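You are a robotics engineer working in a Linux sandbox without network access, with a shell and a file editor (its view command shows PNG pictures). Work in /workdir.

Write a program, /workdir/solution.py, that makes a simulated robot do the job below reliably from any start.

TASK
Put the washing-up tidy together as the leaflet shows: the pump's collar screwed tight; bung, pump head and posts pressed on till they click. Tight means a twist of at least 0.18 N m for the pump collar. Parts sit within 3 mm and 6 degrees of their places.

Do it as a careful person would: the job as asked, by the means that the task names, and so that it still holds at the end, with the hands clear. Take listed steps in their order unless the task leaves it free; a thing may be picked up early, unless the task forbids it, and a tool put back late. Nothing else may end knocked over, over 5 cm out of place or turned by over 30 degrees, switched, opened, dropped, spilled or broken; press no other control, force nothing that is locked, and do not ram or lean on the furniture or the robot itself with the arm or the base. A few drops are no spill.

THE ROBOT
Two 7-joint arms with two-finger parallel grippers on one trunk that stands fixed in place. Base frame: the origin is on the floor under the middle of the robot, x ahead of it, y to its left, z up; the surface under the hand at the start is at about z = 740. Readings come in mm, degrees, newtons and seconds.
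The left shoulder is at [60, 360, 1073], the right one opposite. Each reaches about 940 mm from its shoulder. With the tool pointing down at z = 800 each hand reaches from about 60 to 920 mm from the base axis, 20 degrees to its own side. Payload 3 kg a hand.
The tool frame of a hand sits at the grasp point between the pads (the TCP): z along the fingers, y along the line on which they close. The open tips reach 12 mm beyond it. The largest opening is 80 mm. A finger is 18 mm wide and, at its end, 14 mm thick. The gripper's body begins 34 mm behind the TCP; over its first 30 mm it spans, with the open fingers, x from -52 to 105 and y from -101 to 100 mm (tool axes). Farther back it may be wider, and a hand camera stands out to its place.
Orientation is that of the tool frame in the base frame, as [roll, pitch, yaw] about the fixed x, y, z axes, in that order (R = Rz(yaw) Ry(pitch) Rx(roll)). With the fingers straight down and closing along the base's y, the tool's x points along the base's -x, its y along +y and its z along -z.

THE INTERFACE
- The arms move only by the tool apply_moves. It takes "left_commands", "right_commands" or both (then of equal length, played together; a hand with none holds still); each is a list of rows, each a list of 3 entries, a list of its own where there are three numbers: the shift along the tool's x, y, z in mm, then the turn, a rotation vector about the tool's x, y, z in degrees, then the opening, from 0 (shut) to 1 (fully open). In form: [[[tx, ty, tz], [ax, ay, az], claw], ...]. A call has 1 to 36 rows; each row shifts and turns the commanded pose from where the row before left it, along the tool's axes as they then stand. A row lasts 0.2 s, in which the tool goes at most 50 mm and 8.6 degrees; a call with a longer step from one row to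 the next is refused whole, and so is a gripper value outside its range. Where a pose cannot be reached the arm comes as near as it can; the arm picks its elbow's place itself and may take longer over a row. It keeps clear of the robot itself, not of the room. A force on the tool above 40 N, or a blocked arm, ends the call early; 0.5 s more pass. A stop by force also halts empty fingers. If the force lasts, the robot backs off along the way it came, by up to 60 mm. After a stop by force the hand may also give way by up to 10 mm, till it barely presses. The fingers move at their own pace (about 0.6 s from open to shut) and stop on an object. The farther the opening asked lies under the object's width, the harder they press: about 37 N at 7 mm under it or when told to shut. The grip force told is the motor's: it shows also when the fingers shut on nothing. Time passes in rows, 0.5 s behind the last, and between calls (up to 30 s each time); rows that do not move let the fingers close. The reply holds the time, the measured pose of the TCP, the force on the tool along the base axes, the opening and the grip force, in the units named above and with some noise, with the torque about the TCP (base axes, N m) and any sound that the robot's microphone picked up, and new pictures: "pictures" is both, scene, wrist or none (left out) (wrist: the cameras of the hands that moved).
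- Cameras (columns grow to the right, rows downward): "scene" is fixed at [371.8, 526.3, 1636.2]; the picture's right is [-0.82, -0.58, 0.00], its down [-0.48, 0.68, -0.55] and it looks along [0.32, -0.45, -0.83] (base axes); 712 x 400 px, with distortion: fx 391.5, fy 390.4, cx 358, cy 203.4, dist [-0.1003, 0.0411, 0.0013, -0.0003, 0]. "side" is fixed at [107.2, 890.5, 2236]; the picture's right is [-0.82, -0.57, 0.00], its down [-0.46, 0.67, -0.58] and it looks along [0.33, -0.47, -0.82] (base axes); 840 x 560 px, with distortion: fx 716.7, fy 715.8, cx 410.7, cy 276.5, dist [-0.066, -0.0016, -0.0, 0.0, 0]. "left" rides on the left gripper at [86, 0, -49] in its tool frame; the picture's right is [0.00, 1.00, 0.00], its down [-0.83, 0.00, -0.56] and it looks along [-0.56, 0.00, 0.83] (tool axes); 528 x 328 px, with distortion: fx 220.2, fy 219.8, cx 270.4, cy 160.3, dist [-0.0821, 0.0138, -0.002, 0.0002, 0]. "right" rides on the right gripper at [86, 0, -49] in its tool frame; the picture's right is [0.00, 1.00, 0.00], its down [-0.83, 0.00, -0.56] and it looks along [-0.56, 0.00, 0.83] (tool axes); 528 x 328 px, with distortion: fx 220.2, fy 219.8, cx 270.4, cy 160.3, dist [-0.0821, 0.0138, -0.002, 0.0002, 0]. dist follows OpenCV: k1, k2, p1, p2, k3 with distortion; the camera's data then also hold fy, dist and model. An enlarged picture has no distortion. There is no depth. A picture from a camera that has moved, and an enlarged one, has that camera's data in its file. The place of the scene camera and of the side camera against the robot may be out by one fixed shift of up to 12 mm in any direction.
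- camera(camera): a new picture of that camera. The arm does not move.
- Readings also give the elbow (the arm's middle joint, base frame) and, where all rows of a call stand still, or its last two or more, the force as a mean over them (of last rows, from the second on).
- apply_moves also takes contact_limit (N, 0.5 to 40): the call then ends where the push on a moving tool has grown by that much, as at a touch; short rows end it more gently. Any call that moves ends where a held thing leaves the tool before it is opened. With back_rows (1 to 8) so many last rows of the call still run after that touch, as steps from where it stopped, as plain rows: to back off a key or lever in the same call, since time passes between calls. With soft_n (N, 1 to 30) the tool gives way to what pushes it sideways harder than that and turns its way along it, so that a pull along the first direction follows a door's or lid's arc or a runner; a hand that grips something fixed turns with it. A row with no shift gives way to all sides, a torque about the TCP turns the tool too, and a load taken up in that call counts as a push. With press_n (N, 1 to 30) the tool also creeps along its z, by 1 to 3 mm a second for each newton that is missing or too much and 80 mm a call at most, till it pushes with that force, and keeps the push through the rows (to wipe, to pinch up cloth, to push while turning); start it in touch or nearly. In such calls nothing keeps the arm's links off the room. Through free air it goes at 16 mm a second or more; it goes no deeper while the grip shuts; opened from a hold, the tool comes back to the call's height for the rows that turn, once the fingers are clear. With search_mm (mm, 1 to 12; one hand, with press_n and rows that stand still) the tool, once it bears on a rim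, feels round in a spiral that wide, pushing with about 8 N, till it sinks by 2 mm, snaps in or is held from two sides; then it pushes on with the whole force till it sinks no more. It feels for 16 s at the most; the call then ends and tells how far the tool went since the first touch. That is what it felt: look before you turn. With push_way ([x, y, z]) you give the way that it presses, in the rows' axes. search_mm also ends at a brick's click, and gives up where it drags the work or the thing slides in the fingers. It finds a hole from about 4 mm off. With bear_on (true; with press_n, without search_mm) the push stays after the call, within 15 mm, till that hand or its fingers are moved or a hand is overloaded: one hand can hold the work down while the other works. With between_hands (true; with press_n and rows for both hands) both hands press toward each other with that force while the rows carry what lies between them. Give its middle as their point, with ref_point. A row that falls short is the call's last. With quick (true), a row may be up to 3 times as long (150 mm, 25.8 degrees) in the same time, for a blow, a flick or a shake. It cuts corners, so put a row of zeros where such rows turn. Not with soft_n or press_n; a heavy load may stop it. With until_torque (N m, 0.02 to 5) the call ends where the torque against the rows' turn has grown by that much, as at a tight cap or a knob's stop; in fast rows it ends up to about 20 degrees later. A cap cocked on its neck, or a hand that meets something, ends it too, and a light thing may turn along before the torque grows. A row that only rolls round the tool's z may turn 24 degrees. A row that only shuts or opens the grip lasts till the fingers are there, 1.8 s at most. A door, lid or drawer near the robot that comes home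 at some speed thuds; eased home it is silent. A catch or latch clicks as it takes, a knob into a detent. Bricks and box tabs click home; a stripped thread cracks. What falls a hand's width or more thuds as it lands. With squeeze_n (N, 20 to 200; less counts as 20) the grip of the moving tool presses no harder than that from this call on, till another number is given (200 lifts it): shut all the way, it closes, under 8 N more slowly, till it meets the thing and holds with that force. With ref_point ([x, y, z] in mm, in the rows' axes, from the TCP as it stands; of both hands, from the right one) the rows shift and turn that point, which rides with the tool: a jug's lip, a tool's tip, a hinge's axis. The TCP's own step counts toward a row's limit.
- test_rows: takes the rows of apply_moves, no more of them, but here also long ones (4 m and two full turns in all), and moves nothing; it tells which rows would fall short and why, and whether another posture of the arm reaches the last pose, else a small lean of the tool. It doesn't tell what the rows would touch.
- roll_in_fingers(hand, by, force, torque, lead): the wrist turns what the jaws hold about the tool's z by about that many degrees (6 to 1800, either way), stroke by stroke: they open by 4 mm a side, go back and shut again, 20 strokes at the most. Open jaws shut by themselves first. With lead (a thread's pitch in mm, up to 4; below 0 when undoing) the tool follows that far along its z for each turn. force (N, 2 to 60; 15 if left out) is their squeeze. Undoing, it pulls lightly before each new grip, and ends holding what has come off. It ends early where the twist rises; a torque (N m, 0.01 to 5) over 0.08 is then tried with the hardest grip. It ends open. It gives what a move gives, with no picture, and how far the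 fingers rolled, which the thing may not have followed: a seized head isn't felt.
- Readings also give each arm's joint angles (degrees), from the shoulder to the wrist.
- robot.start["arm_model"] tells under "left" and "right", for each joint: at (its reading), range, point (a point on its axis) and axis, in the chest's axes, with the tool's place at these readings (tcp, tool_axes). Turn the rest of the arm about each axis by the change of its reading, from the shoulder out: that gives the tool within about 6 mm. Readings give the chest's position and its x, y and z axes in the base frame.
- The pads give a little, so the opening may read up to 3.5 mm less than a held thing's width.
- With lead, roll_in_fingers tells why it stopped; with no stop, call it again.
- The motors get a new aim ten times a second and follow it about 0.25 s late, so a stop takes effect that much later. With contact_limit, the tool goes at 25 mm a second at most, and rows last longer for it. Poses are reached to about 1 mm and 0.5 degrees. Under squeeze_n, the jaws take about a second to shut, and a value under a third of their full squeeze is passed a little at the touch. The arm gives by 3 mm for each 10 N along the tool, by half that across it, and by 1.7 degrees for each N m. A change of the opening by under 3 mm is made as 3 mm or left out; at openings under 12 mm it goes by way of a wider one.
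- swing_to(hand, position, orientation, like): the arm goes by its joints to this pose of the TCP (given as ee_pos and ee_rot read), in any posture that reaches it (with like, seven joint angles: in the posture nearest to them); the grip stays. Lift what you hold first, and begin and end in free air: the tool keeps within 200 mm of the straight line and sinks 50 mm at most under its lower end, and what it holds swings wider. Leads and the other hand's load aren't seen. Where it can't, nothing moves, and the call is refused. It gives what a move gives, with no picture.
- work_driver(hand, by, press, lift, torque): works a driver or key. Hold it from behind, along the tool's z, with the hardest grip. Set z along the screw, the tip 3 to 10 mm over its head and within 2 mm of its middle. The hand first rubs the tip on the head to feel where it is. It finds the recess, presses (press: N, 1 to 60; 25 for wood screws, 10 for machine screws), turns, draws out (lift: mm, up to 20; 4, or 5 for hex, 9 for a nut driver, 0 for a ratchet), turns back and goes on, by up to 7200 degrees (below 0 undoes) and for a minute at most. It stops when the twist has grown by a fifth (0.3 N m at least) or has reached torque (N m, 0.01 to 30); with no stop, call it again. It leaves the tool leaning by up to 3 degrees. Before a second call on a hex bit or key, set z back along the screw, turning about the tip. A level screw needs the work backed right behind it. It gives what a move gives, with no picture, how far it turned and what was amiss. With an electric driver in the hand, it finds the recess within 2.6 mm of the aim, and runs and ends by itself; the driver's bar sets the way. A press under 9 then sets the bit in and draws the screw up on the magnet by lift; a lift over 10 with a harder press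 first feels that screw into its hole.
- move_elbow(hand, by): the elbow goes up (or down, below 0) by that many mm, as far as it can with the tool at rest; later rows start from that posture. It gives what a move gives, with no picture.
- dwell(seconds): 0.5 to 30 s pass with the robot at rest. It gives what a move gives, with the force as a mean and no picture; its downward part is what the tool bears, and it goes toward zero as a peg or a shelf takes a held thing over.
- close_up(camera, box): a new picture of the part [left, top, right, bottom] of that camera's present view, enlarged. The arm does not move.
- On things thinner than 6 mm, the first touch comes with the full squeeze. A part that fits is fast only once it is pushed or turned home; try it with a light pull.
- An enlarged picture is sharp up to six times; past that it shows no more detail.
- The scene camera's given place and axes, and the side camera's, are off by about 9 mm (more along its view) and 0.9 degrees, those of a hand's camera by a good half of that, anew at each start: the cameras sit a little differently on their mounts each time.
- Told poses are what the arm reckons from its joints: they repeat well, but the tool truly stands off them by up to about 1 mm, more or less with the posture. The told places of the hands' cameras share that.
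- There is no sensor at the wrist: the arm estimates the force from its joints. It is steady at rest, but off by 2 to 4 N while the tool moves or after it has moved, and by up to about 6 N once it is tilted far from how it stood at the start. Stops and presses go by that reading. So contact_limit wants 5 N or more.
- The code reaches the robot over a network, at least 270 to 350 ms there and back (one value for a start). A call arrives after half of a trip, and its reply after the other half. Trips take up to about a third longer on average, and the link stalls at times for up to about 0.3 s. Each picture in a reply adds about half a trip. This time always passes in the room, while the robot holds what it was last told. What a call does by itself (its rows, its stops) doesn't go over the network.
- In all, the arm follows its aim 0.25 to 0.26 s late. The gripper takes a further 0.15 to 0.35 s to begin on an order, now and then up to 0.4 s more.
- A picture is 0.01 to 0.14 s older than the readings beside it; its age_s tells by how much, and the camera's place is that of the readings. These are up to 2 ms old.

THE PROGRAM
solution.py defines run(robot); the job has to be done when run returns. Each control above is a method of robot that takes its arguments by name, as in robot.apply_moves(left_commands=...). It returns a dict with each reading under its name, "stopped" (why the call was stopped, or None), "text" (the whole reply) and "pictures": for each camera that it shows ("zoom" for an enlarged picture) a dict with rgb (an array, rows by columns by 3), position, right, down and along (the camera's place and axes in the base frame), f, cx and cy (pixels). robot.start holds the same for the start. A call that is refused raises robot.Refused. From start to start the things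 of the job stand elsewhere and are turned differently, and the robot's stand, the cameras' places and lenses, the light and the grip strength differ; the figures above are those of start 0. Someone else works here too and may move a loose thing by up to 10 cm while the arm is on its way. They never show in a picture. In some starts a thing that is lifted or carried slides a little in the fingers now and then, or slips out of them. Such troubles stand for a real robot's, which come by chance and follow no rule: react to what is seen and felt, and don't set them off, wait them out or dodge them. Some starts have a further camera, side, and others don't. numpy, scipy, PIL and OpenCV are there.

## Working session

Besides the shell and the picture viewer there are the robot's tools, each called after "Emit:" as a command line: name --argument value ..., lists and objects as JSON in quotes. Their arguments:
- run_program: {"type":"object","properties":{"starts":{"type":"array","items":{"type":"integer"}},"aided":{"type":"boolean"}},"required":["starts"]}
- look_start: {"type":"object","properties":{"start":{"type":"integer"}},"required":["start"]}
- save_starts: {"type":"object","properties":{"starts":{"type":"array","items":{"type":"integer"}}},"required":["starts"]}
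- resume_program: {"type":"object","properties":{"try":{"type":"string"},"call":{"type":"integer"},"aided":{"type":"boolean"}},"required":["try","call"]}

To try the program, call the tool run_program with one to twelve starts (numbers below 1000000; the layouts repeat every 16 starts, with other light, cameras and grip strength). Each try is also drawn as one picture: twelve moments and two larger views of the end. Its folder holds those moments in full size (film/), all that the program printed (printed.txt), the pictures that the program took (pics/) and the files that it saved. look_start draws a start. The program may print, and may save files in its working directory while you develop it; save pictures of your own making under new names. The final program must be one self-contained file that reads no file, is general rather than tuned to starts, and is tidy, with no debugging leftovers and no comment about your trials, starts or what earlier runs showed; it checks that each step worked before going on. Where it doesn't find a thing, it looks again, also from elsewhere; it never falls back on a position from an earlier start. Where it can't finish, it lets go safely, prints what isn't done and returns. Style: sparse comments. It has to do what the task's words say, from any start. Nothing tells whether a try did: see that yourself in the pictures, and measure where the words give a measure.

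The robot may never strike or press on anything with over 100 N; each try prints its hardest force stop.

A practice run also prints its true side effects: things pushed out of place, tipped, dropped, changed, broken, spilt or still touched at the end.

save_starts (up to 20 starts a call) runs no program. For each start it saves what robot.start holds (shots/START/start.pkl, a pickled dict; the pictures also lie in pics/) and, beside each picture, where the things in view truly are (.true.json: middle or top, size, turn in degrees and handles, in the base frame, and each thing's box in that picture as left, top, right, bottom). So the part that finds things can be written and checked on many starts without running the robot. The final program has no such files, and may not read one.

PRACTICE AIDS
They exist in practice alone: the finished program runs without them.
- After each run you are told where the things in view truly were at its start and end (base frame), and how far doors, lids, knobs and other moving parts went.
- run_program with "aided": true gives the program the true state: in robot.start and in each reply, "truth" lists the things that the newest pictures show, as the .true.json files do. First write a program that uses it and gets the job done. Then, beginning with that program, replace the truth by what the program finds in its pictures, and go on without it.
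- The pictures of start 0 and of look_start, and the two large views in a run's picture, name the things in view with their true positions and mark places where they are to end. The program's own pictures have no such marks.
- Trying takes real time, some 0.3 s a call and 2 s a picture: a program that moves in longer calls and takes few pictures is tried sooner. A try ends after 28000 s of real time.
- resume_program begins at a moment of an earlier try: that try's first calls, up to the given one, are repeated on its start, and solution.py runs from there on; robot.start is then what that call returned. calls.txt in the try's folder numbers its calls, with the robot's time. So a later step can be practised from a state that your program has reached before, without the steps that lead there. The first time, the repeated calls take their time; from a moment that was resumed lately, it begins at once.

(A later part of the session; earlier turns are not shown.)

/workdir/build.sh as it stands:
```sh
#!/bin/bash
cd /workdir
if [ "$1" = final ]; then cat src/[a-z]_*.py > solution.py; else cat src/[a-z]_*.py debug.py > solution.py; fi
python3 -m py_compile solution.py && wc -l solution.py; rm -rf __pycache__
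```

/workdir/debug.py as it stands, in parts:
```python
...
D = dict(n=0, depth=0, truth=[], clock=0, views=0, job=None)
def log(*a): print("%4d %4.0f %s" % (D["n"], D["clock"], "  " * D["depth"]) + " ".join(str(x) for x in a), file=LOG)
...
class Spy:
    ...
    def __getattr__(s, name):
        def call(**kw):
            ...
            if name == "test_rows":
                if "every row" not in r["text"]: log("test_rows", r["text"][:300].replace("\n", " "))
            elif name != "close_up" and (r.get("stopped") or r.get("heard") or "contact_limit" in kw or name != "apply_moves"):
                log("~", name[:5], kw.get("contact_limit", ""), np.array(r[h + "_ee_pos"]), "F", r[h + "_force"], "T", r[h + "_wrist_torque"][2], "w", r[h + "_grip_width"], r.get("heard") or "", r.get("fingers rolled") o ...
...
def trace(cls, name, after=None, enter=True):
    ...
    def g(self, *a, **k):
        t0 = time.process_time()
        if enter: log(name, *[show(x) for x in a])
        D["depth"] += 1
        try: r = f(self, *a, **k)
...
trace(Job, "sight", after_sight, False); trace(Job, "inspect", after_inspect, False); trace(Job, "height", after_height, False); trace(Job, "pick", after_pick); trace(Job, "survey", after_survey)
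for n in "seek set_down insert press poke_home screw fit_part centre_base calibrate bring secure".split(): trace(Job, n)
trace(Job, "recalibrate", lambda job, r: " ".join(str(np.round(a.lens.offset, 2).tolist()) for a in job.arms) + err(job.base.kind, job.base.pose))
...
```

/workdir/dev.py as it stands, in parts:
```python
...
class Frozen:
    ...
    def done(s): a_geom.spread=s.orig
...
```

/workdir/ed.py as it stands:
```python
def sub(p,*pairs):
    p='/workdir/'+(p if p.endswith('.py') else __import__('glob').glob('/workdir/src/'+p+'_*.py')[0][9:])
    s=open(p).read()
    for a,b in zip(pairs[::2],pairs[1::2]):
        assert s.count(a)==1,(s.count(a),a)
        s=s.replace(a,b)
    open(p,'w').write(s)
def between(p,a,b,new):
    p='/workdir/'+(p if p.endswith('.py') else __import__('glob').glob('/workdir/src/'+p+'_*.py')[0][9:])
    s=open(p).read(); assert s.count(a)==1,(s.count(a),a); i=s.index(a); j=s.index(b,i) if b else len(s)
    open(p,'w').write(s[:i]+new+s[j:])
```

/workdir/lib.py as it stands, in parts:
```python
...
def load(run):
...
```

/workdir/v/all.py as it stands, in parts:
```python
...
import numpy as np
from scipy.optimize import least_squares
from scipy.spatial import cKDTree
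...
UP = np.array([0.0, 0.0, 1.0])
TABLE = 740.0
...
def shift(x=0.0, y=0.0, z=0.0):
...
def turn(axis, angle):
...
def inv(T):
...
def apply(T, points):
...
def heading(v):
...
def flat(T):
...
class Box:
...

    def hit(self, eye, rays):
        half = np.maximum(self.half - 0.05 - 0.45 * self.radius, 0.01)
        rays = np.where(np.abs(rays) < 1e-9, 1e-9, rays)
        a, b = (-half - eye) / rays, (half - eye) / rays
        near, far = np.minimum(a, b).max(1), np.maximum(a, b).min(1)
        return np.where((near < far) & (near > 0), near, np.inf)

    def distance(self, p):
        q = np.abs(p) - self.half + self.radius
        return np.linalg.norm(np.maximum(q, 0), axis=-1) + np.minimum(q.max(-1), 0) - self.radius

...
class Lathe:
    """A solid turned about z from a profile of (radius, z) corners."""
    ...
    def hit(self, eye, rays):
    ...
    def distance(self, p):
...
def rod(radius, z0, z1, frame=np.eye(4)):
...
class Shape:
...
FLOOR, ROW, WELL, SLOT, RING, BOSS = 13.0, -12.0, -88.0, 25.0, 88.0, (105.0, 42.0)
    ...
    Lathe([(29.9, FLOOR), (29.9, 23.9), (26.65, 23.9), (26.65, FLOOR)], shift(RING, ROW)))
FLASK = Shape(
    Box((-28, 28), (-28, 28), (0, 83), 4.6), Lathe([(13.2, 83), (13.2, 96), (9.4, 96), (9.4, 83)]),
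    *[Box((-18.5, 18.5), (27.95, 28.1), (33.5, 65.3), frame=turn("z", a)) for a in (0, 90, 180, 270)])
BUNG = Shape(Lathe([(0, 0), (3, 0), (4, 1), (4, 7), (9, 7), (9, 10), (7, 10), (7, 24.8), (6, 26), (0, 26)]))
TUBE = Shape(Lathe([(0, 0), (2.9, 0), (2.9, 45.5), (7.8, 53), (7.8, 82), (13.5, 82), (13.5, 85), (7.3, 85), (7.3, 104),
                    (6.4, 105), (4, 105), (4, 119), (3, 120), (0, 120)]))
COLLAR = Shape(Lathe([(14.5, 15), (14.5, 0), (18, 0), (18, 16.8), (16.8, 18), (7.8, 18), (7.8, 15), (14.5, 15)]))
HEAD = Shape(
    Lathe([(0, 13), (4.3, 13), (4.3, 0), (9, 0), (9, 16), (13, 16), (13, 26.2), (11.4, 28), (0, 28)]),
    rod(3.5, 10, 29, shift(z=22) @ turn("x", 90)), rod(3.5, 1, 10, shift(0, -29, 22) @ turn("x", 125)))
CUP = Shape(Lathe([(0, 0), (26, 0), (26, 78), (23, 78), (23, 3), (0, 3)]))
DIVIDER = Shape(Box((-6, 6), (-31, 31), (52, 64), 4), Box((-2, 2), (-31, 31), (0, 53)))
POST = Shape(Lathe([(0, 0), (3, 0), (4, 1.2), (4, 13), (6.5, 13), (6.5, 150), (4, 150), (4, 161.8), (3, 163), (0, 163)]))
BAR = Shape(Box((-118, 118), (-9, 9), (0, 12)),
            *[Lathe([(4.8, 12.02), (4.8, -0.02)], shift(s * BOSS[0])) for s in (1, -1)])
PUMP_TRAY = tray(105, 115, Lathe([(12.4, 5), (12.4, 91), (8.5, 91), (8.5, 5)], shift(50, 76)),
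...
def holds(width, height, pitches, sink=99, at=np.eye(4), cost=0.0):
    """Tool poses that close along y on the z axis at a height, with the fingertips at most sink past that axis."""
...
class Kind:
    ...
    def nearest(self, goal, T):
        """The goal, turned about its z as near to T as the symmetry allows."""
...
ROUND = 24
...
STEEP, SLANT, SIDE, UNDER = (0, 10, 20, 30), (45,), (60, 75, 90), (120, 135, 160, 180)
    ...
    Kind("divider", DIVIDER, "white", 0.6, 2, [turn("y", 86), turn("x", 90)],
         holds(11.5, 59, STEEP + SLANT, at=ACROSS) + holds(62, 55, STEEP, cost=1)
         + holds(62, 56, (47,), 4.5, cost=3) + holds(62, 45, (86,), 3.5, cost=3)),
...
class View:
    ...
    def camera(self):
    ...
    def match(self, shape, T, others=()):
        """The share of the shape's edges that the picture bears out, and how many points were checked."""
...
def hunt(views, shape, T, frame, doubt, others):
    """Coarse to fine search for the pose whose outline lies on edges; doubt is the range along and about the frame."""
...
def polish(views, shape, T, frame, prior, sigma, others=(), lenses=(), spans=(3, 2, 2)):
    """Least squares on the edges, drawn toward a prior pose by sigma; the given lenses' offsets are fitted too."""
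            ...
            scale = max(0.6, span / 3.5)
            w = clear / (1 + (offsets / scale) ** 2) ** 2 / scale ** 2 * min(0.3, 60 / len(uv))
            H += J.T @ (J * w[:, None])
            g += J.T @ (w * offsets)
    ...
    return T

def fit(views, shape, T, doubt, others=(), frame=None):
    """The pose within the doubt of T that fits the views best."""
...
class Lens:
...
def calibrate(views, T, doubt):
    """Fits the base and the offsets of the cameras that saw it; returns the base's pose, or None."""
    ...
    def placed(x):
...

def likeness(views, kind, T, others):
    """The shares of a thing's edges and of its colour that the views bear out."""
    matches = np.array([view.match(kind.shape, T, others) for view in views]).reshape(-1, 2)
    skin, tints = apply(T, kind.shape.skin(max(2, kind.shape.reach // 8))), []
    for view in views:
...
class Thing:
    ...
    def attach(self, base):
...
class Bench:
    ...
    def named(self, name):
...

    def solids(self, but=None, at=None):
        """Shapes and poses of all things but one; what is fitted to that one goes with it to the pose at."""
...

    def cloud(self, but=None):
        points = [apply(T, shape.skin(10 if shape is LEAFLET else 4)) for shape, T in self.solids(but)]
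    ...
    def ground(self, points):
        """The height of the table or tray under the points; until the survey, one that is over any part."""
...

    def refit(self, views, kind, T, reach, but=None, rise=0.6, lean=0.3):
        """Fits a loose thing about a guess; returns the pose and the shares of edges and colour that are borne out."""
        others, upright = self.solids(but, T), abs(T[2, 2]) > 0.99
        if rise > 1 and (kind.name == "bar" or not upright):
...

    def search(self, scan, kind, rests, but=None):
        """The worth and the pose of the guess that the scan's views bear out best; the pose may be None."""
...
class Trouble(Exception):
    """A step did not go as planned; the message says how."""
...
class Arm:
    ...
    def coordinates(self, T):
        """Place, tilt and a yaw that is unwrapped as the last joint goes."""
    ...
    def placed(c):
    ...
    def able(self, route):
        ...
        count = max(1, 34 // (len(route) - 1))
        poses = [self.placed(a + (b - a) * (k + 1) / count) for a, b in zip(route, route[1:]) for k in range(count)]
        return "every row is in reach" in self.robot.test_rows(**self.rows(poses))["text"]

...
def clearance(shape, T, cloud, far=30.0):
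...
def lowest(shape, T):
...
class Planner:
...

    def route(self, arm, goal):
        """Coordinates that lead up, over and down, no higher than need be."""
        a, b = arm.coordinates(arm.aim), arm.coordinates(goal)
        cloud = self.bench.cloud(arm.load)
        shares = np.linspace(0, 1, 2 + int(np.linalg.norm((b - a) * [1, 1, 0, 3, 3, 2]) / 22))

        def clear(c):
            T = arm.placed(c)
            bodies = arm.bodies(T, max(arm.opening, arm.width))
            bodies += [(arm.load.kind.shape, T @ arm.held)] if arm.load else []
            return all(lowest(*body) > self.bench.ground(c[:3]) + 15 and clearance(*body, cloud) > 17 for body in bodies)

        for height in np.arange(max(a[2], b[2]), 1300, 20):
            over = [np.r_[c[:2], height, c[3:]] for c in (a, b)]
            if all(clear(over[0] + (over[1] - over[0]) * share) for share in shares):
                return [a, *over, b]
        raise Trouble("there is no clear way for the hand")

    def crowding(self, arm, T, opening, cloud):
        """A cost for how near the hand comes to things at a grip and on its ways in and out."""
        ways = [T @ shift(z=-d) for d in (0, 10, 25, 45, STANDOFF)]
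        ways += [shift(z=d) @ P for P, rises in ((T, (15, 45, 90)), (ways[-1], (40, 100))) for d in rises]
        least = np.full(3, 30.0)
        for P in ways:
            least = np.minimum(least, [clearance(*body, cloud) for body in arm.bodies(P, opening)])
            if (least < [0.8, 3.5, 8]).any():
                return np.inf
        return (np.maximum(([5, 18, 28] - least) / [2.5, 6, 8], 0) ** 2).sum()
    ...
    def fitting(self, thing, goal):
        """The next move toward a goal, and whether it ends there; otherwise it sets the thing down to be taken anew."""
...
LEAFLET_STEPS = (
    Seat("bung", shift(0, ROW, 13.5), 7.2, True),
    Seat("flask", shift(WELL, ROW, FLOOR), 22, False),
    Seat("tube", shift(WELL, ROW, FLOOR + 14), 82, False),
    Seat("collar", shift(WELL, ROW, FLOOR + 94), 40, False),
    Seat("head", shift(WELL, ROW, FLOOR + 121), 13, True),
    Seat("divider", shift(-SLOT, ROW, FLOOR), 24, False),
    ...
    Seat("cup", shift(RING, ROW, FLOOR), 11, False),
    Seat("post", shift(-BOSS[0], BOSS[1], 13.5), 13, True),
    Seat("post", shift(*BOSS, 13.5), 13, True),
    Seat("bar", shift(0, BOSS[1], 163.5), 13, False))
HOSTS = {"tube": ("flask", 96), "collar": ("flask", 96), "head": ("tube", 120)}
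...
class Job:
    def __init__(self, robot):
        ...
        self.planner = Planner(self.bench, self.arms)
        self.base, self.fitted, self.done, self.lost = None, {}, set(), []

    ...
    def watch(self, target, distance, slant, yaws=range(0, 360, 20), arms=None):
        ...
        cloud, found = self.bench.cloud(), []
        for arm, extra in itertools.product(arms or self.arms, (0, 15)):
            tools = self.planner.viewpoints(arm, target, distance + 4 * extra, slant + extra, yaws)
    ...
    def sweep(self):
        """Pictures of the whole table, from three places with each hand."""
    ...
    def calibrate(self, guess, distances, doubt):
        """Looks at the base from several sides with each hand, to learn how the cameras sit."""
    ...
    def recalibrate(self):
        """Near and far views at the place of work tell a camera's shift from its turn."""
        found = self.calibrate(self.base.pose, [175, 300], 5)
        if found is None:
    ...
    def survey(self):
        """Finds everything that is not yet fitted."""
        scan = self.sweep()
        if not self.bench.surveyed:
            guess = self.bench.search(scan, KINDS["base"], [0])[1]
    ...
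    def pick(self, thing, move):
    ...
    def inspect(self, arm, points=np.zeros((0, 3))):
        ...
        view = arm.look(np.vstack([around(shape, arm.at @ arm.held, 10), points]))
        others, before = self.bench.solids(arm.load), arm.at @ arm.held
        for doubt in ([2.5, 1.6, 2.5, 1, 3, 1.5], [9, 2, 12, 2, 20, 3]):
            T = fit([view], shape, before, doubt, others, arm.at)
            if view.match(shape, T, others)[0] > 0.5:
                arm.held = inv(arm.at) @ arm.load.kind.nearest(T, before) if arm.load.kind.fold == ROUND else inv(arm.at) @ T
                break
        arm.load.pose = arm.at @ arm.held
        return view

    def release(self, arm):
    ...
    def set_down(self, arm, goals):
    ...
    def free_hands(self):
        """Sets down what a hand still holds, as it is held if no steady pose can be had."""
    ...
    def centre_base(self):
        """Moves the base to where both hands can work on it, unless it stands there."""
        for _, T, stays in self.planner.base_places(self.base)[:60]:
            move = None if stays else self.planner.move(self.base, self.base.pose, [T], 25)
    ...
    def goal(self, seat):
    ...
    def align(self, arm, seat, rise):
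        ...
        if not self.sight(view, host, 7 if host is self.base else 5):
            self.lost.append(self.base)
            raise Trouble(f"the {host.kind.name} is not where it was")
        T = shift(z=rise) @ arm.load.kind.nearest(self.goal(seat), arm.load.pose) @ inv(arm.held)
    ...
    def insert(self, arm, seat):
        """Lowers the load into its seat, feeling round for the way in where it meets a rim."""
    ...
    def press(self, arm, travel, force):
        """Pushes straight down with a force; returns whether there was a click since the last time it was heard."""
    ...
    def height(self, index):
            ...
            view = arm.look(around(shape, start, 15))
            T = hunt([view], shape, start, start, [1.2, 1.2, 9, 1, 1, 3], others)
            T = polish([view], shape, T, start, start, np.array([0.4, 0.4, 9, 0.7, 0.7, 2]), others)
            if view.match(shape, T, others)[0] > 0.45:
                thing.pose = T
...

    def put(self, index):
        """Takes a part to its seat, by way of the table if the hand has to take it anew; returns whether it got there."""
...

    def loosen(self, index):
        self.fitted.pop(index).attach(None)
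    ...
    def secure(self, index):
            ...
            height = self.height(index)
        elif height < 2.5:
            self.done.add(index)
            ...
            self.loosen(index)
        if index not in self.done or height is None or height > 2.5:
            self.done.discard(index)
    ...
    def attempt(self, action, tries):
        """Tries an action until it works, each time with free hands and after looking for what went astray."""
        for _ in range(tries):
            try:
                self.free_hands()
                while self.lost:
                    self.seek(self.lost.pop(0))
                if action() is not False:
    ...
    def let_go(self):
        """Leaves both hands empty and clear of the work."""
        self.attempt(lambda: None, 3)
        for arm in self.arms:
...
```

View /workdir/v/a.png

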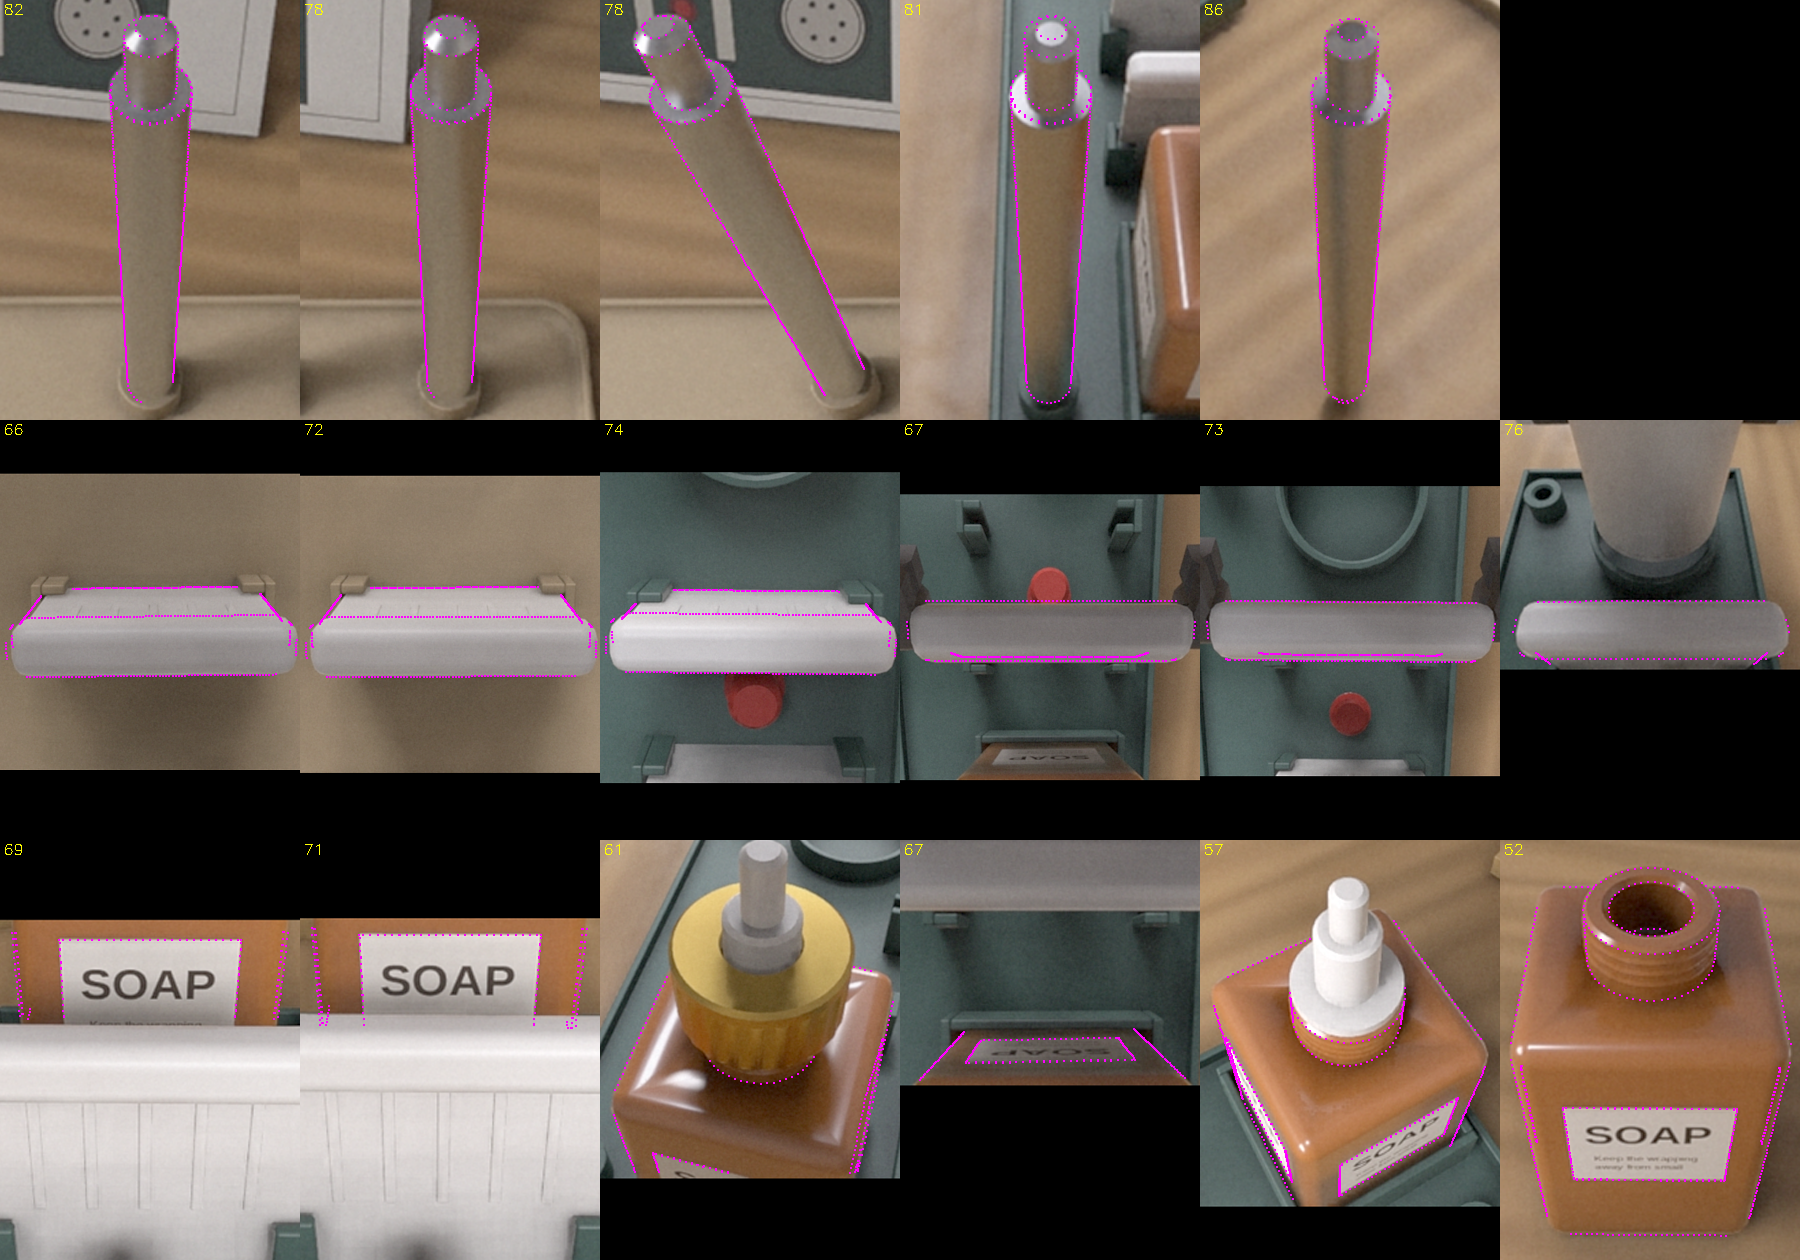

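```bash
cd /workdir && python3 - <<'EOF'
from ed import sub,between
between('a','''    def hit(self, eye, rays):
        half = np.maximum''','    def distance(self, p):','''    def hit(self, eye, rays):
        rays, best = np.where(np.abs(rays) < 1e-9, 1e-9, rays), np.inf
        for inset in [*(1 - np.eye(3)), 0.45] if self.radius > 2 else [0.45]:
            half = np.maximum(self.half - 0.05 - inset * self.radius, 0.01)
            a, b = (-half - eye) / rays, (half - eye) / rays
            near, far = np.minimum(a, b).max(1), np.maximum(a, b).min(1)
            best = np.minimum(best, np.where((near < far) & (near > 0), near, np.inf))
        return best

''')
between('b','FLASK = Shape(','BAR = Shape','''FLASK = Shape(
    Box((-28.1, 28.1), (-28.1, 28.1), (0, 83), 5.8), Lathe([(13.8, 83), (13.8, 95.8), (8.7, 95.8), (8.7, 83)]),
    *[Box((-18, 18), (28.05, 28.15), (35.5, 65.6), frame=turn("z", a)) for a in (0, 90, 180, 270)])
BUNG = Shape(Lathe([(0, 0), (3, 0), (4, 1), (4, 7), (9, 7), (9, 10), (7, 10), (7, 24.6), (6, 25.9), (0, 25.9)]))
TUBE = Shape(Lathe([(0, 0), (2.9, 0), (2.9, 45.5), (7.8, 53), (7.8, 82), (13.55, 82), (13.55, 85.1), (7.5, 85.1),
                    (7.5, 105), (6.45, 106), (4, 106), (4, 118.7), (2.8, 120), (0, 120)]))
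COLLAR = Shape(Lathe([(14.5, 15), (14.5, 0), (18, 0), (18, 16.9), (17, 18), (8.1, 18), (8.1, 15), (14.5, 15)]))
HEAD = Shape(
    Lathe([(0, 13), (4.3, 13), (4.3, 0), (8.7, 0), (8.7, 16.3), (12.9, 16.3), (12.9, 26), (10.9, 28), (0, 28)]),
    rod(3.4, 10, 29.3, shift(z=22) @ turn("x", 90)), rod(3.4, 1, 9.5, shift(0, -29.3, 22) @ turn("x", 128)))
CUP = Shape(Lathe([(0, 0), (26, 0), (26, 77.7), (23, 77.7), (23, 3), (0, 3)]))
DIVIDER = Shape(Box((-6, 6), (-31, 31), (52, 64), 4), Box((-1.9, 1.9), (-31.1, 31.1), (0, 53)))
POST = Shape(Lathe([(0, 0), (2.5, 0), (4, 1.5), (4, 12), (6.45, 12), (6.45, 148.4), (4, 148.4), (4, 161.3), (2.3, 163),
                    (0, 163)]))
''')
sub('b','holds(62, 55, STEEP, cost=1)','holds(62, 55, STEEP + (38,), cost=1)')
sub('c','''            w = clear / (1 + (offsets / scale) ** 2) ** 2 / scale ** 2 * min(0.3, 60 / len(uv))
''','''            # Neighbouring points share their errors, and the shapes are true to about a quarter of a millimetre.
            noise = max(scale, 0.25 * view.f / np.linalg.norm(points.mean(0) - view.camera[:3, 3]))
            w = clear / (1 + (offsets / scale) ** 2) ** 2 / noise ** 2 * min(0.15, 25 / len(uv))
''')
between('d','def likeness(','    skin, tints','''def likeness(views, kind, T, others, riders=()):
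    """The shares of a thing's edges, with those of what rides on it, and of its colour that the views bear out."""
    bodies = [(kind.shape, T), *riders]
    matches = np.array([view.match(*body, [*others, *(other for other in bodies if other is not body)])
                        for view in views for body in bodies]).reshape(-1, 2)
    others = [*others, *riders]
''')
between('d','    def solids(self','    def cloud','''    def solids(self, but=None):
        return [(thing.kind.shape, thing.pose) for thing in self.things
                if but is None or but not in (thing, thing.base)]

    def riders(self, base, T):
        return [(thing.kind.shape, T @ thing.local) for thing in self.things if base and thing.base is base]

''')
between('d','        others, upright = self.solids(but, T)','    def search','''        others, upright = self.solids(but), abs(T[2, 2]) > 0.99
        if rise > 1 and (kind.name == "bar" or not upright):
            lean = max(lean, 5)
        yaw = 0.1 if kind.fold == ROUND and upright else min(20, 60 * reach / kind.shape.reach)
        T = fit(views, kind.shape, T, [reach, reach, rise, lean, lean, yaw], others + self.riders(but, T))
        corners = apply(T, kind.shape.corners)
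        low = corners[:, 2].min() - TABLE
        above = low if low < 2.5 or "tray" in kind.name else (corners[:, 2] - self.ground(corners)).min()
        if kind.name == "base":
            T = flat(T)
        elif rise > 1 and (above < 2.5 or "tray" in kind.name):
            T = shift(z=-above) @ T
            T = polish(views, kind.shape, T, shift(*apply(T, kind.shape.middle)), T,
                       np.array([2, 2, 0.01, 0.01, 0.01, 2]), others)
        if kind.fold == ROUND and not upright:
            T = T @ turn("z", heading(T[:3, :3].T @ np.cross(UP, T[:3, 2])))
        return T, *likeness(views, kind, T, others, self.riders(but, T))

''')
sub('d','T, reach, but=None, rise=0.6, lean=0.3)','T, reach, but=None, rise=0.3, lean=0.2)')
between('f','    def route(self','    def crowding','''    def route(self, arm, goal):
        """Coordinates that lead up, over and down, no higher than need be."""
        a, b = arm.coordinates(arm.aim), arm.coordinates(goal)
        cloud = self.bench.cloud(arm.load)

        def clear(c):
            T = arm.placed(c)
            bodies = arm.bodies(T, max(arm.opening, arm.width))
            bodies += [(arm.load.kind.shape, T @ arm.held)] if arm.load else []
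            return all(lowest(*body) > self.bench.ground(c[:3]) + 15 and clearance(*body, cloud) > 17 for body in bodies)

        way = np.linspace(a, b, 2 + int(np.linalg.norm((b - a) * [1, 1, 0.5, 3, 3, 2]) / 22))
        for c in way:
            while not clear(c):
                c[2] += 10
                if c[2] > 1350:
                    raise Trouble("there is no clear way for the hand")
        # The highest hump is passed level; the way rises to it and falls from it in straight lines that clear the rest.
        heights = maximum_filter1d(way[:, 2] - np.linspace(a[2], b[2], len(way)), 3) + np.linspace(a[2], b[2], len(way))
        route, k = [a, np.r_[a[:2], heights[0], a[3:]]], 0
        while k < len(way) - 1:
            slopes = (heights[k + 1:] - heights[k]) / np.arange(1, len(way) - k)
            k += 1 + np.flatnonzero(slopes > slopes.max() - 0.3)[-1]
            route.append(np.r_[way[k, :2], heights[k], way[k, 3:]])
        return route + [b]

''')
sub('f','''        # The highest hump is passed level; the way rises to it and falls from it in straight lines that clear the rest.
''','''        # The route is a string drawn taut over these heights.
''')
sub('a','from scipy.optimize','from scipy.ndimage import maximum_filter1d\nfrom scipy.optimize')
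sub('e','''        poses = [self.placed(a + (b - a) * (k + 1) / count) for a, b in zip(route, route[1:]) for k in range(count)]
''','''        poses = [self.placed(a + (b - a) * (k + 1) / count) for a, b in zip(route, route[1:]) for k in range(count)][-36:]
''')
sub('g','FLOOR + 121), 13','FLOOR + 120), 13','shift(-BOSS[0], BOSS[1], 13.5), 13','shift(-BOSS[0], BOSS[1], 14.5), 12','shift(*BOSS, 13.5), 13','shift(*BOSS, 14.5), 12','163.5), 13','163), 14.5',
'itertools.product(arms or self.arms, (0, 15))','itertools.product(arms or [arm for arm in self.arms if not arm.load], (0, 15))',
'''        scan = self.sweep()
''','''        self.free_hands()
        scan = self.sweep()
''','''                self.free_hands()
                while self.lost''','''                while self.lost''','each time with free hands and after looking','each time after looking','self.attempt(lambda: None, 3)','self.attempt(self.free_hands, 3)',
'''        for _, T, stays in''','''        self.free_hands()
        for _, T, stays in''','''        found = self.calibrate(self.base.pose, [175''','''        self.free_hands()
        found = self.calibrate(self.base.pose, [175''')
between('g','        others, before = self.bench.solids(arm.load)','        arm.load.pose = arm.at @ arm.held\n        return view','''        others, before = self.bench.solids(arm.load), arm.at @ arm.held
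        best, best_share = before, 0.45
        for margin, doubt in ((0, [1.2, 0.6, 1.2, 0.5, 0.6, 1]), (0.04, [3, 1, 4, 1, 5, 2]), (0.08, [9, 2, 14, 2, 20, 3])):
            T = fit([view], shape, before, doubt, others, arm.at)
            share = view.match(shape, T, others)[0]
            if share > best_share + margin:
                best, best_share = T, share
        arm.held = inv(arm.at) @ (arm.load.kind.nearest(best, before) if arm.load.kind.fold == ROUND else best)
''')
between('g','    def put(self, index):','    def loosen','''    def fetch(self, seat):
        """Takes up a part; returns the arm, or None where the part was set down again to be taken anew."""
        self.free_hands()
        loose = [thing for thing in self.bench.named(seat.name) if thing.base is None]
        if not loose:
            self.survey()
            raise Trouble(f"the {seat.name} was not found")
        plans = []
        for thing in loose:
            with contextlib.suppress(Trouble):
                plans.append((thing, *self.planner.fitting(thing, self.goal(seat))))
        if not plans:
            self.lost += loose
            raise Trouble(f"the {seat.name} lies where neither hand can take it")
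        thing, move, direct = min(plans, key=lambda plan: plan[1].cost + 20 * (not plan[2]))
        self.pick(thing, move)
        if direct:
            return move.arm
        self.set_down(move.arm, [move.put])
        return None

    def put(self, index):
        """Takes a part to its seat and lets go of it; returns whether it got there."""
        seat = LEAFLET_STEPS[index]
        arm, self.waiting = self.waiting, None
        if not (arm and arm.load):
            arm = self.fetch(seat)
        if not arm:
            return False
        thing, arm.heard = arm.load, ""
        self.insert(arm, seat)
        if seat.clicks and self.press(arm, 8, 28):
            self.done.add(index)
        self.release(arm)
        thing.attach(self.base)
        self.fitted[index] = thing
        return True

''')
sub('g','self.done, self.lost = None, {}, set(), []','self.done = None, {}, set()\n        self.lost, self.waiting = [], None','''            self.lost.append(self.base)
''','''            self.lost, self.waiting = [self.base], arm
''','''        elif height < 2.5:''','''        elif height < 4:''','height is None or height > 2.5','height is None or height >= 4',
'''            T = hunt([view], shape, start, start, [1.2, 1.2, 9, 1, 1, 3], others)
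            T = polish([view], shape, T, start, start, np.array([0.4, 0.4, 9, 0.7, 0.7, 2]), others)
''','''            lean = 3 if seat.name == "divider" else 0.5
            T = hunt([view], shape, start, start, [1.2, 1.2, 9, lean, lean, 3], others)
            T = polish([view], shape, T, start, start, np.array([0.4, 0.4, 3, lean / 2, lean / 2, 2]), others)
''')
sub('debug.py','''            elif name != "close_up" and (''','''            elif name == "apply_moves" and D.get("screw") and r[h + "_gripper_force"] > 5: log("twist", r[h + "_wrist_torque"][2], r[h + "_ee_rot"][2], r[h + "_force"])
            elif name != "close_up" and (''','''        t0 = time.process_time()
''','''        t0 = time.process_time()
        if name in ("screw", "height"): D["screw"] = name == "screw"
''','for n in "seek','for n in "survey fetch seek'.replace('survey ',''))
EOF
./build.sh
```

```text
1827 solution.py
```

Emit:
run_program --starts '[24,16,17,18,19,20]' --aided true

```text
start 24: the program ran to its end; ended at 1005 s after 539 calls; force stops 0; side effects: none; picture: runs/015_start24/film.png
truly, at the start (base frame, mm): tidy base middle [596.0, -48.0, 758.0], turned -3.0 degrees; square soap flask middle [854.0, 213.0, 788.0], turned 6.0 degrees; pump tube middle [713.0, 250.0, 809.0], turned -92.0 degrees; sponge divider middle [603.0, -354.0, 777.0], turned -82.0 degrees; sponge divider middle [614.0, -433.0, 777.0], turned -82.0 degrees; brush holder middle [697.0, -180.0, 779.0], turned -118.0 degrees; bamboo bar middle [466.0, -253.0, 746.0], turned 18.0 degrees; pump collar middle [616.0, 344.0, 754.0], turned 6.0 degrees; pump head middle [644.0, 227.0, 759.0], turned 4.0 degrees; drain bung middle [608.0, 235.0, 759.0], turned -92.0 degrees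; rail post middle [722.0, -409.0, 827.0], turned -82.0 degrees; rail post middle [729.0, -463.0, 827.0], turned -82.0 degrees; pump insert middle [639.0, 303.0, 785.0], turned -92.0 degrees; rail insert middle [624.0, -392.0, 749.0], turned -82.0 degrees
truly, at the end (base frame, mm): tidy base middle [489.0, 2.0, 758.0], turned 90.0 degrees; square soap flask middle [501.0, -86.0, 801.0], turned -90.0 degrees; pump tube middle [501.0, -87.0, 827.0], turned -129.0 degrees; sponge divider middle [501.0, -23.0, 785.0], turned -90.0 degrees; sponge divider middle [502.0, 27.0, 785.0], turned 90.0 degrees; brush holder middle [502.0, 91.0, 792.0], turned -96.0 degrees; bamboo bar middle [447.0, 1.0, 908.0], turned 90.0 degrees; pump collar middle [501.0, -86.0, 847.0], turned -161.0 degrees; pump head middle [514.0, -86.0, 887.0], turned 91.0 degrees; drain bung middle [501.0, 2.0, 767.0], turned 167.0 degrees; rail post middle [447.0, -103.0, 836.0], turned 0.0 degrees; rail post middle [448.0, 107.0, 836.0], turned -15.0 degrees; rail insert middle [624.0, -392.0, 749.0], turned -82.0 degrees; pump insert middle [639.0, 302.0, 785.0], turned -92.0 degrees
Trying again: the post lies where neither hand can take it
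Trying again: the post lies where neither hand can take it
Trying again: the post lies where neither hand can take it
Trying again: the base is not where it was
Trying again: the bar cannot be put down as it is held
The tidy is assembled.

start 16: the program ran to its end; ended at 728 s after 414 calls; force stops 0; side effects: none; picture: runs/015_start16/film.png
truly, at the start (base frame, mm): tidy base middle [735.0, 61.0, 758.0], turned -176.0 degrees; square soap flask middle [853.0, 253.0, 788.0], turned -67.0 degrees; pump tube middle [826.0, 386.0, 809.0], turned -100.0 degrees; sponge divider middle [730.0, -200.0, 777.0], turned -98.0 degrees; sponge divider middle [718.0, -279.0, 777.0], turned -98.0 degrees; brush holder middle [822.0, -193.0, 784.0], turned -98.0 degrees; bamboo bar middle [725.0, -43.0, 746.0], turned 2.0 degrees; pump collar middle [731.0, 508.0, 754.0], turned 165.0 degrees; pump head middle [708.0, 452.0, 759.0], turned -100.0 degrees; drain bung middle [772.0, 405.0, 754.0], turned -176.0 degrees; rail post middle [828.0, -285.0, 827.0], turned -98.0 degrees; rail post middle [820.0, -340.0, 827.0], turned -98.0 degrees; rail insert middle [739.0, -242.0, 749.0], turned -98.0 degrees; pump insert middle [761.0, 448.0, 785.0], turned -100.0 degrees
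truly, at the end (base frame, mm): tidy base middle [735.0, 61.0, 758.0], turned -176.0 degrees; square soap flask middle [853.0, 253.0, 788.0], turned -67.0 degrees; pump tube middle [826.0, 386.0, 809.0], turned -100.0 degrees; sponge divider middle [730.0, -200.0, 777.0], turned -98.0 degrees; sponge divider middle [718.0, -279.0, 777.0], turned -98.0 degrees; brush holder middle [822.0, -193.0, 784.0], turned -98.0 degrees; bamboo bar middle [725.0, -43.0, 746.0], turned 2.0 degrees; pump collar middle [731.0, 508.0, 754.0], turned 165.0 degrees; pump head middle [708.0, 452.0, 759.0], turned -100.0 degrees; drain bung middle [772.0, 405.0, 754.0], turned -176.0 degrees; rail post middle [828.0, -285.0, 827.0], turned -98.0 degrees; rail post middle [820.0, -340.0, 827.0], turned -98.0 degrees; rail insert middle [739.0, -242.0, 749.0], turned -98.0 degrees
Trying again: the bung lies where neither hand can take it
Trying again: the bung lies where neither hand can take it
Trying again: the bung lies where neither hand can take it
Trying again: the bung lies where neither hand can take it
Trying again: the bung lies where neither hand can take it
Trying again: the bung lies where neither hand can take it
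Trying again: the bung lies where neither hand can take it
Trying again: the bung lies where neither hand can take it
Trying again: the bung lies where neither hand can take it
Not done: bung, flask, tube, collar, head, divider, divider, cup, post, post, bar.

start 17: the program ran to its end; ended at 305 s after 175 calls; force stops 0; side effects: none; picture: runs/015_start17/film.png
truly, at the start (base frame, mm): tidy base middle [710.0, 35.0, 758.0], turned 81.0 degrees; square soap flask middle [937.0, 161.0, 788.0], turned -164.0 degrees; pump tube middle [770.0, 352.0, 809.0], turned -94.0 degrees; sponge divider middle [684.0, -230.0, 777.0], turned -82.0 degrees; sponge divider middle [696.0, -309.0, 777.0], turned -82.0 degrees; brush holder middle [771.0, -197.0, 784.0], turned -82.0 degrees; bamboo bar middle [496.0, -129.0, 751.0], turned -30.0 degrees; pump collar middle [674.0, 470.0, 754.0], turned -94.0 degrees; pump head middle [645.0, 373.0, 759.0], turned -180.0 degrees; drain bung middle [694.0, 348.0, 754.0], turned 68.0 degrees; rail post middle [803.0, -284.0, 827.0], turned -82.0 degrees; rail post middle [811.0, -338.0, 827.0], turned -82.0 degrees; rail insert middle [705.0, -267.0, 749.0], turned -82.0 degrees; pump insert middle [699.0, 408.0, 785.0], turned -94.0 degrees
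truly, at the end (base frame, mm): tidy base middle [551.0, 59.0, 758.0], turned 135.0 degrees; square soap flask middle [937.0, 161.0, 788.0], turned -164.0 degrees; pump tube middle [770.0, 352.0, 809.0], turned -94.0 degrees; sponge divider middle [684.0, -230.0, 777.0], turned -82.0 degrees; sponge divider middle [696.0, -309.0, 777.0], turned -82.0 degrees; brush holder middle [771.0, -197.0, 784.0], turned -82.0 degrees; bamboo bar middle [496.0, -129.0, 751.0], turned -30.0 degrees; pump collar middle [674.0, 470.0, 754.0], turned -94.0 degrees; pump head middle [645.0, 373.0, 759.0], turned -180.0 degrees; drain bung middle [694.0, 348.0, 754.0], turned 68.0 degrees; rail post middle [803.0, -284.0, 827.0], turned -82.0 degrees; rail post middle [811.0, -338.0, 827.0], turned -82.0 degrees; pump insert middle [699.0, 408.0, 785.0], turned -94.0 degrees
Trying again: the bung lies where neither hand can take it
Trying again: the bung lies where neither hand can take it
Trying again: the bung lies where neither hand can take it
Trying again: the bung lies where neither hand can take it
Trying again: the bung lies where neither hand can take it
Trying again: the bung lies where neither hand can take it
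Trying again: the bung lies where neither hand can take it
Trying again: the bung lies where neither hand can take it
Trying again: the bung lies where neither hand can take it
Not done: bung, flask, tube, collar, head, divider, divider, cup, post, post, bar.

start 18: the program ran to its end; ended at 308 s after 175 calls; force stops 0; side effects: none; picture: runs/015_start18/film.png
truly, at the start (base frame, mm): tidy base middle [660.0, 104.0, 758.0], turned 144.0 degrees; square soap flask middle [665.0, 293.0, 788.0], turned -114.0 degrees; pump tube middle [725.0, 450.0, 809.0], turned -90.0 degrees; sponge divider middle [637.0, -155.0, 777.0], turned -98.0 degrees; sponge divider middle [627.0, -234.0, 777.0], turned -98.0 degrees; brush holder middle [729.0, -147.0, 784.0], turned -98.0 degrees; bamboo bar middle [551.0, -183.0, 758.0], turned -98.0 degrees; pump collar middle [684.0, 501.0, 754.0], turned 117.0 degrees; pump head middle [611.0, 483.0, 759.0], turned -95.0 degrees; drain bung middle [628.0, 454.0, 754.0], turned 19.0 degrees; rail post middle [737.0, -239.0, 827.0], turned -98.0 degrees; rail post middle [730.0, -293.0, 827.0], turned -98.0 degrees; rail insert middle [647.0, -196.0, 749.0], turned -98.0 degrees; pump insert middle [650.0, 500.0, 785.0], turned -90.0 degrees
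truly, at the end (base frame, mm): tidy base middle [550.0, 100.0, 758.0], turned 165.0 degrees; square soap flask middle [665.0, 293.0, 788.0], turned -114.0 degrees; pump tube middle [725.0, 450.0, 809.0], turned -90.0 degrees; sponge divider middle [637.0, -155.0, 777.0], turned -98.0 degrees; sponge divider middle [627.0, -234.0, 777.0], turned -98.0 degrees; brush holder middle [729.0, -147.0, 784.0], turned -98.0 degrees; bamboo bar middle [551.0, -183.0, 758.0], turned -98.0 degrees; pump collar middle [684.0, 501.0, 754.0], turned 117.0 degrees; pump head middle [611.0, 483.0, 759.0], turned -95.0 degrees; drain bung middle [628.0, 454.0, 754.0], turned 19.0 degrees; rail post middle [737.0, -239.0, 827.0], turned -98.0 degrees; rail post middle [730.0, -293.0, 827.0], turned -98.0 degrees; pump insert middle [650.0, 500.0, 785.0], turned -90.0 degrees
Trying again: the bung lies where neither hand can take it
Trying again: the bung lies where neither hand can take it
Trying again: the bung lies where neither hand can take it
Trying again: the bung lies where neither hand can take it
Trying again: the bung lies where neither hand can take it
Trying again: the bung lies where neither hand can take it
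Trying again: the bung lies where neither hand can take it
Trying again: the bung lies where neither hand can take it
Trying again: the bung lies where neither hand can take it
Not done: bung, flask, tube, collar, head, divider, divider, cup, post, post, bar.

start 19: the program ran to its end; ended at 265 s after 127 calls; force stops 0; side effects: none; picture: runs/015_start19/film.png
truly, at the start (base frame, mm): tidy base middle [700.0, 2.0, 758.0], turned -131.0 degrees; square soap flask middle [948.0, 182.0, 788.0], turned -121.0 degrees; pump tube middle [820.0, 247.0, 809.0], turned -96.0 degrees; sponge divider middle [747.0, -355.0, 777.0], turned -96.0 degrees; sponge divider middle [739.0, -435.0, 777.0], turned -96.0 degrees; brush holder middle [838.0, -344.0, 784.0], turned -96.0 degrees; bamboo bar middle [572.0, -297.0, 752.0], turned -5.0 degrees; pump collar middle [728.0, 368.0, 754.0], turned -96.0 degrees; pump head middle [803.0, 352.0, 759.0], turned 125.0 degrees; drain bung middle [753.0, 242.0, 754.0], turned 41.0 degrees; rail post middle [850.0, -436.0, 827.0], turned -96.0 degrees; rail post middle [844.0, -490.0, 827.0], turned -96.0 degrees; pump insert middle [751.0, 305.0, 785.0], turned -96.0 degrees; rail insert middle [758.0, -397.0, 749.0], turned -96.0 degrees
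truly, at the end (base frame, mm): tidy base middle [700.0, 2.0, 758.0], turned -131.0 degrees; square soap flask middle [948.0, 182.0, 788.0], turned -121.0 degrees; pump tube middle [820.0, 247.0, 809.0], turned -96.0 degrees; sponge divider middle [747.0, -355.0, 777.0], turned -96.0 degrees; sponge divider middle [739.0, -435.0, 777.0], turned -96.0 degrees; brush holder middle [838.0, -344.0, 784.0], turned -96.0 degrees; bamboo bar middle [572.0, -297.0, 752.0], turned -5.0 degrees; pump collar middle [728.0, 368.0, 754.0], turned -96.0 degrees; pump head middle [803.0, 352.0, 759.0], turned 125.0 degrees; drain bung middle [753.0, 242.0, 754.0], turned 41.0 degrees; rail post middle [850.0, -436.0, 827.0], turned -96.0 degrees; rail post middle [844.0, -490.0, 827.0], turned -96.0 degrees
Trying again: the bung lies where neither hand can take it
Trying again: the bung lies where neither hand can take it
Trying again: the bung lies where neither hand can take it
Trying again: the bung lies where neither hand can take it
Trying again: the bung lies where neither hand can take it
Trying again: the bung lies where neither hand can take it
Trying again: the bung lies where neither hand can take it
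Trying again: the bung lies where neither hand can take it
Trying again: the bung lies where neither hand can take it
Not done: bung, flask, tube, collar, head, divider, divider, cup, post, post, bar.

start 20: the program ran to its end; ended at 496 s after 295 calls; force stops 0; side effects: none; picture: runs/015_start20/film.png
truly, at the start (base frame, mm): tidy base middle [605.0, 200.0, 758.0], turned 52.0 degrees; square soap flask middle [891.0, 578.0, 788.0], turned 57.0 degrees; pump tube middle [721.0, 454.0, 809.0], turned -88.0 degrees; sponge divider middle [615.0, -104.0, 777.0], turned -90.0 degrees; sponge divider middle [616.0, -184.0, 777.0], turned -90.0 degrees; brush holder middle [705.0, -84.0, 784.0], turned -90.0 degrees; bamboo bar middle [560.0, -30.0, 755.0], turned -154.0 degrees; pump collar middle [612.0, 560.0, 754.0], turned -88.0 degrees; pump head middle [591.0, 494.0, 759.0], turned -88.0 degrees; drain bung middle [696.0, 495.0, 754.0], turned -1.0 degrees; rail post middle [726.0, -173.0, 827.0], turned -90.0 degrees; rail post middle [726.0, -228.0, 827.0], turned -90.0 degrees; rail insert middle [631.0, -144.0, 749.0], turned -90.0 degrees; red tape gun middle [454.0, 1019.0, 769.0], turned 10.0 degrees
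truly, at the end (base frame, mm): tidy base middle [551.0, 140.0, 758.0], turned -179.0 degrees; square soap flask middle [891.0, 578.0, 788.0], turned 57.0 degrees; pump tube middle [721.0, 454.0, 809.0], turned -88.0 degrees; sponge divider middle [615.0, -104.0, 777.0], turned -90.0 degrees; sponge divider middle [616.0, -184.0, 777.0], turned -90.0 degrees; brush holder middle [705.0, -84.0, 784.0], turned -90.0 degrees; bamboo bar middle [560.0, -30.0, 755.0], turned -154.0 degrees; pump collar middle [612.0, 560.0, 754.0], turned -88.0 degrees; pump head middle [591.0, 494.0, 759.0], turned -88.0 degrees; drain bung middle [696.0, 495.0, 754.0], turned -1.0 degrees; rail post middle [726.0, -173.0, 827.0], turned -90.0 degrees; rail post middle [726.0, -228.0, 827.0], turned -90.0 degrees; pump insert middle [644.0, 501.0, 785.0], turned -88.0 degrees
Trying again: the bung was not found
Trying again: the bung was not found
Trying again: the bung was not found
Trying again: the bung was not found
Trying again: the bung lies where neither hand can take it
Trying again: the bung lies where neither hand can take it
Trying again: the bung lies where neither hand can take it
Trying again: the bung lies where neither hand can take it
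Trying again: the bung lies where neither hand can take it
Not done: bung, flask, tube, collar, head, divider, divider, cup, post, post, bar.
```

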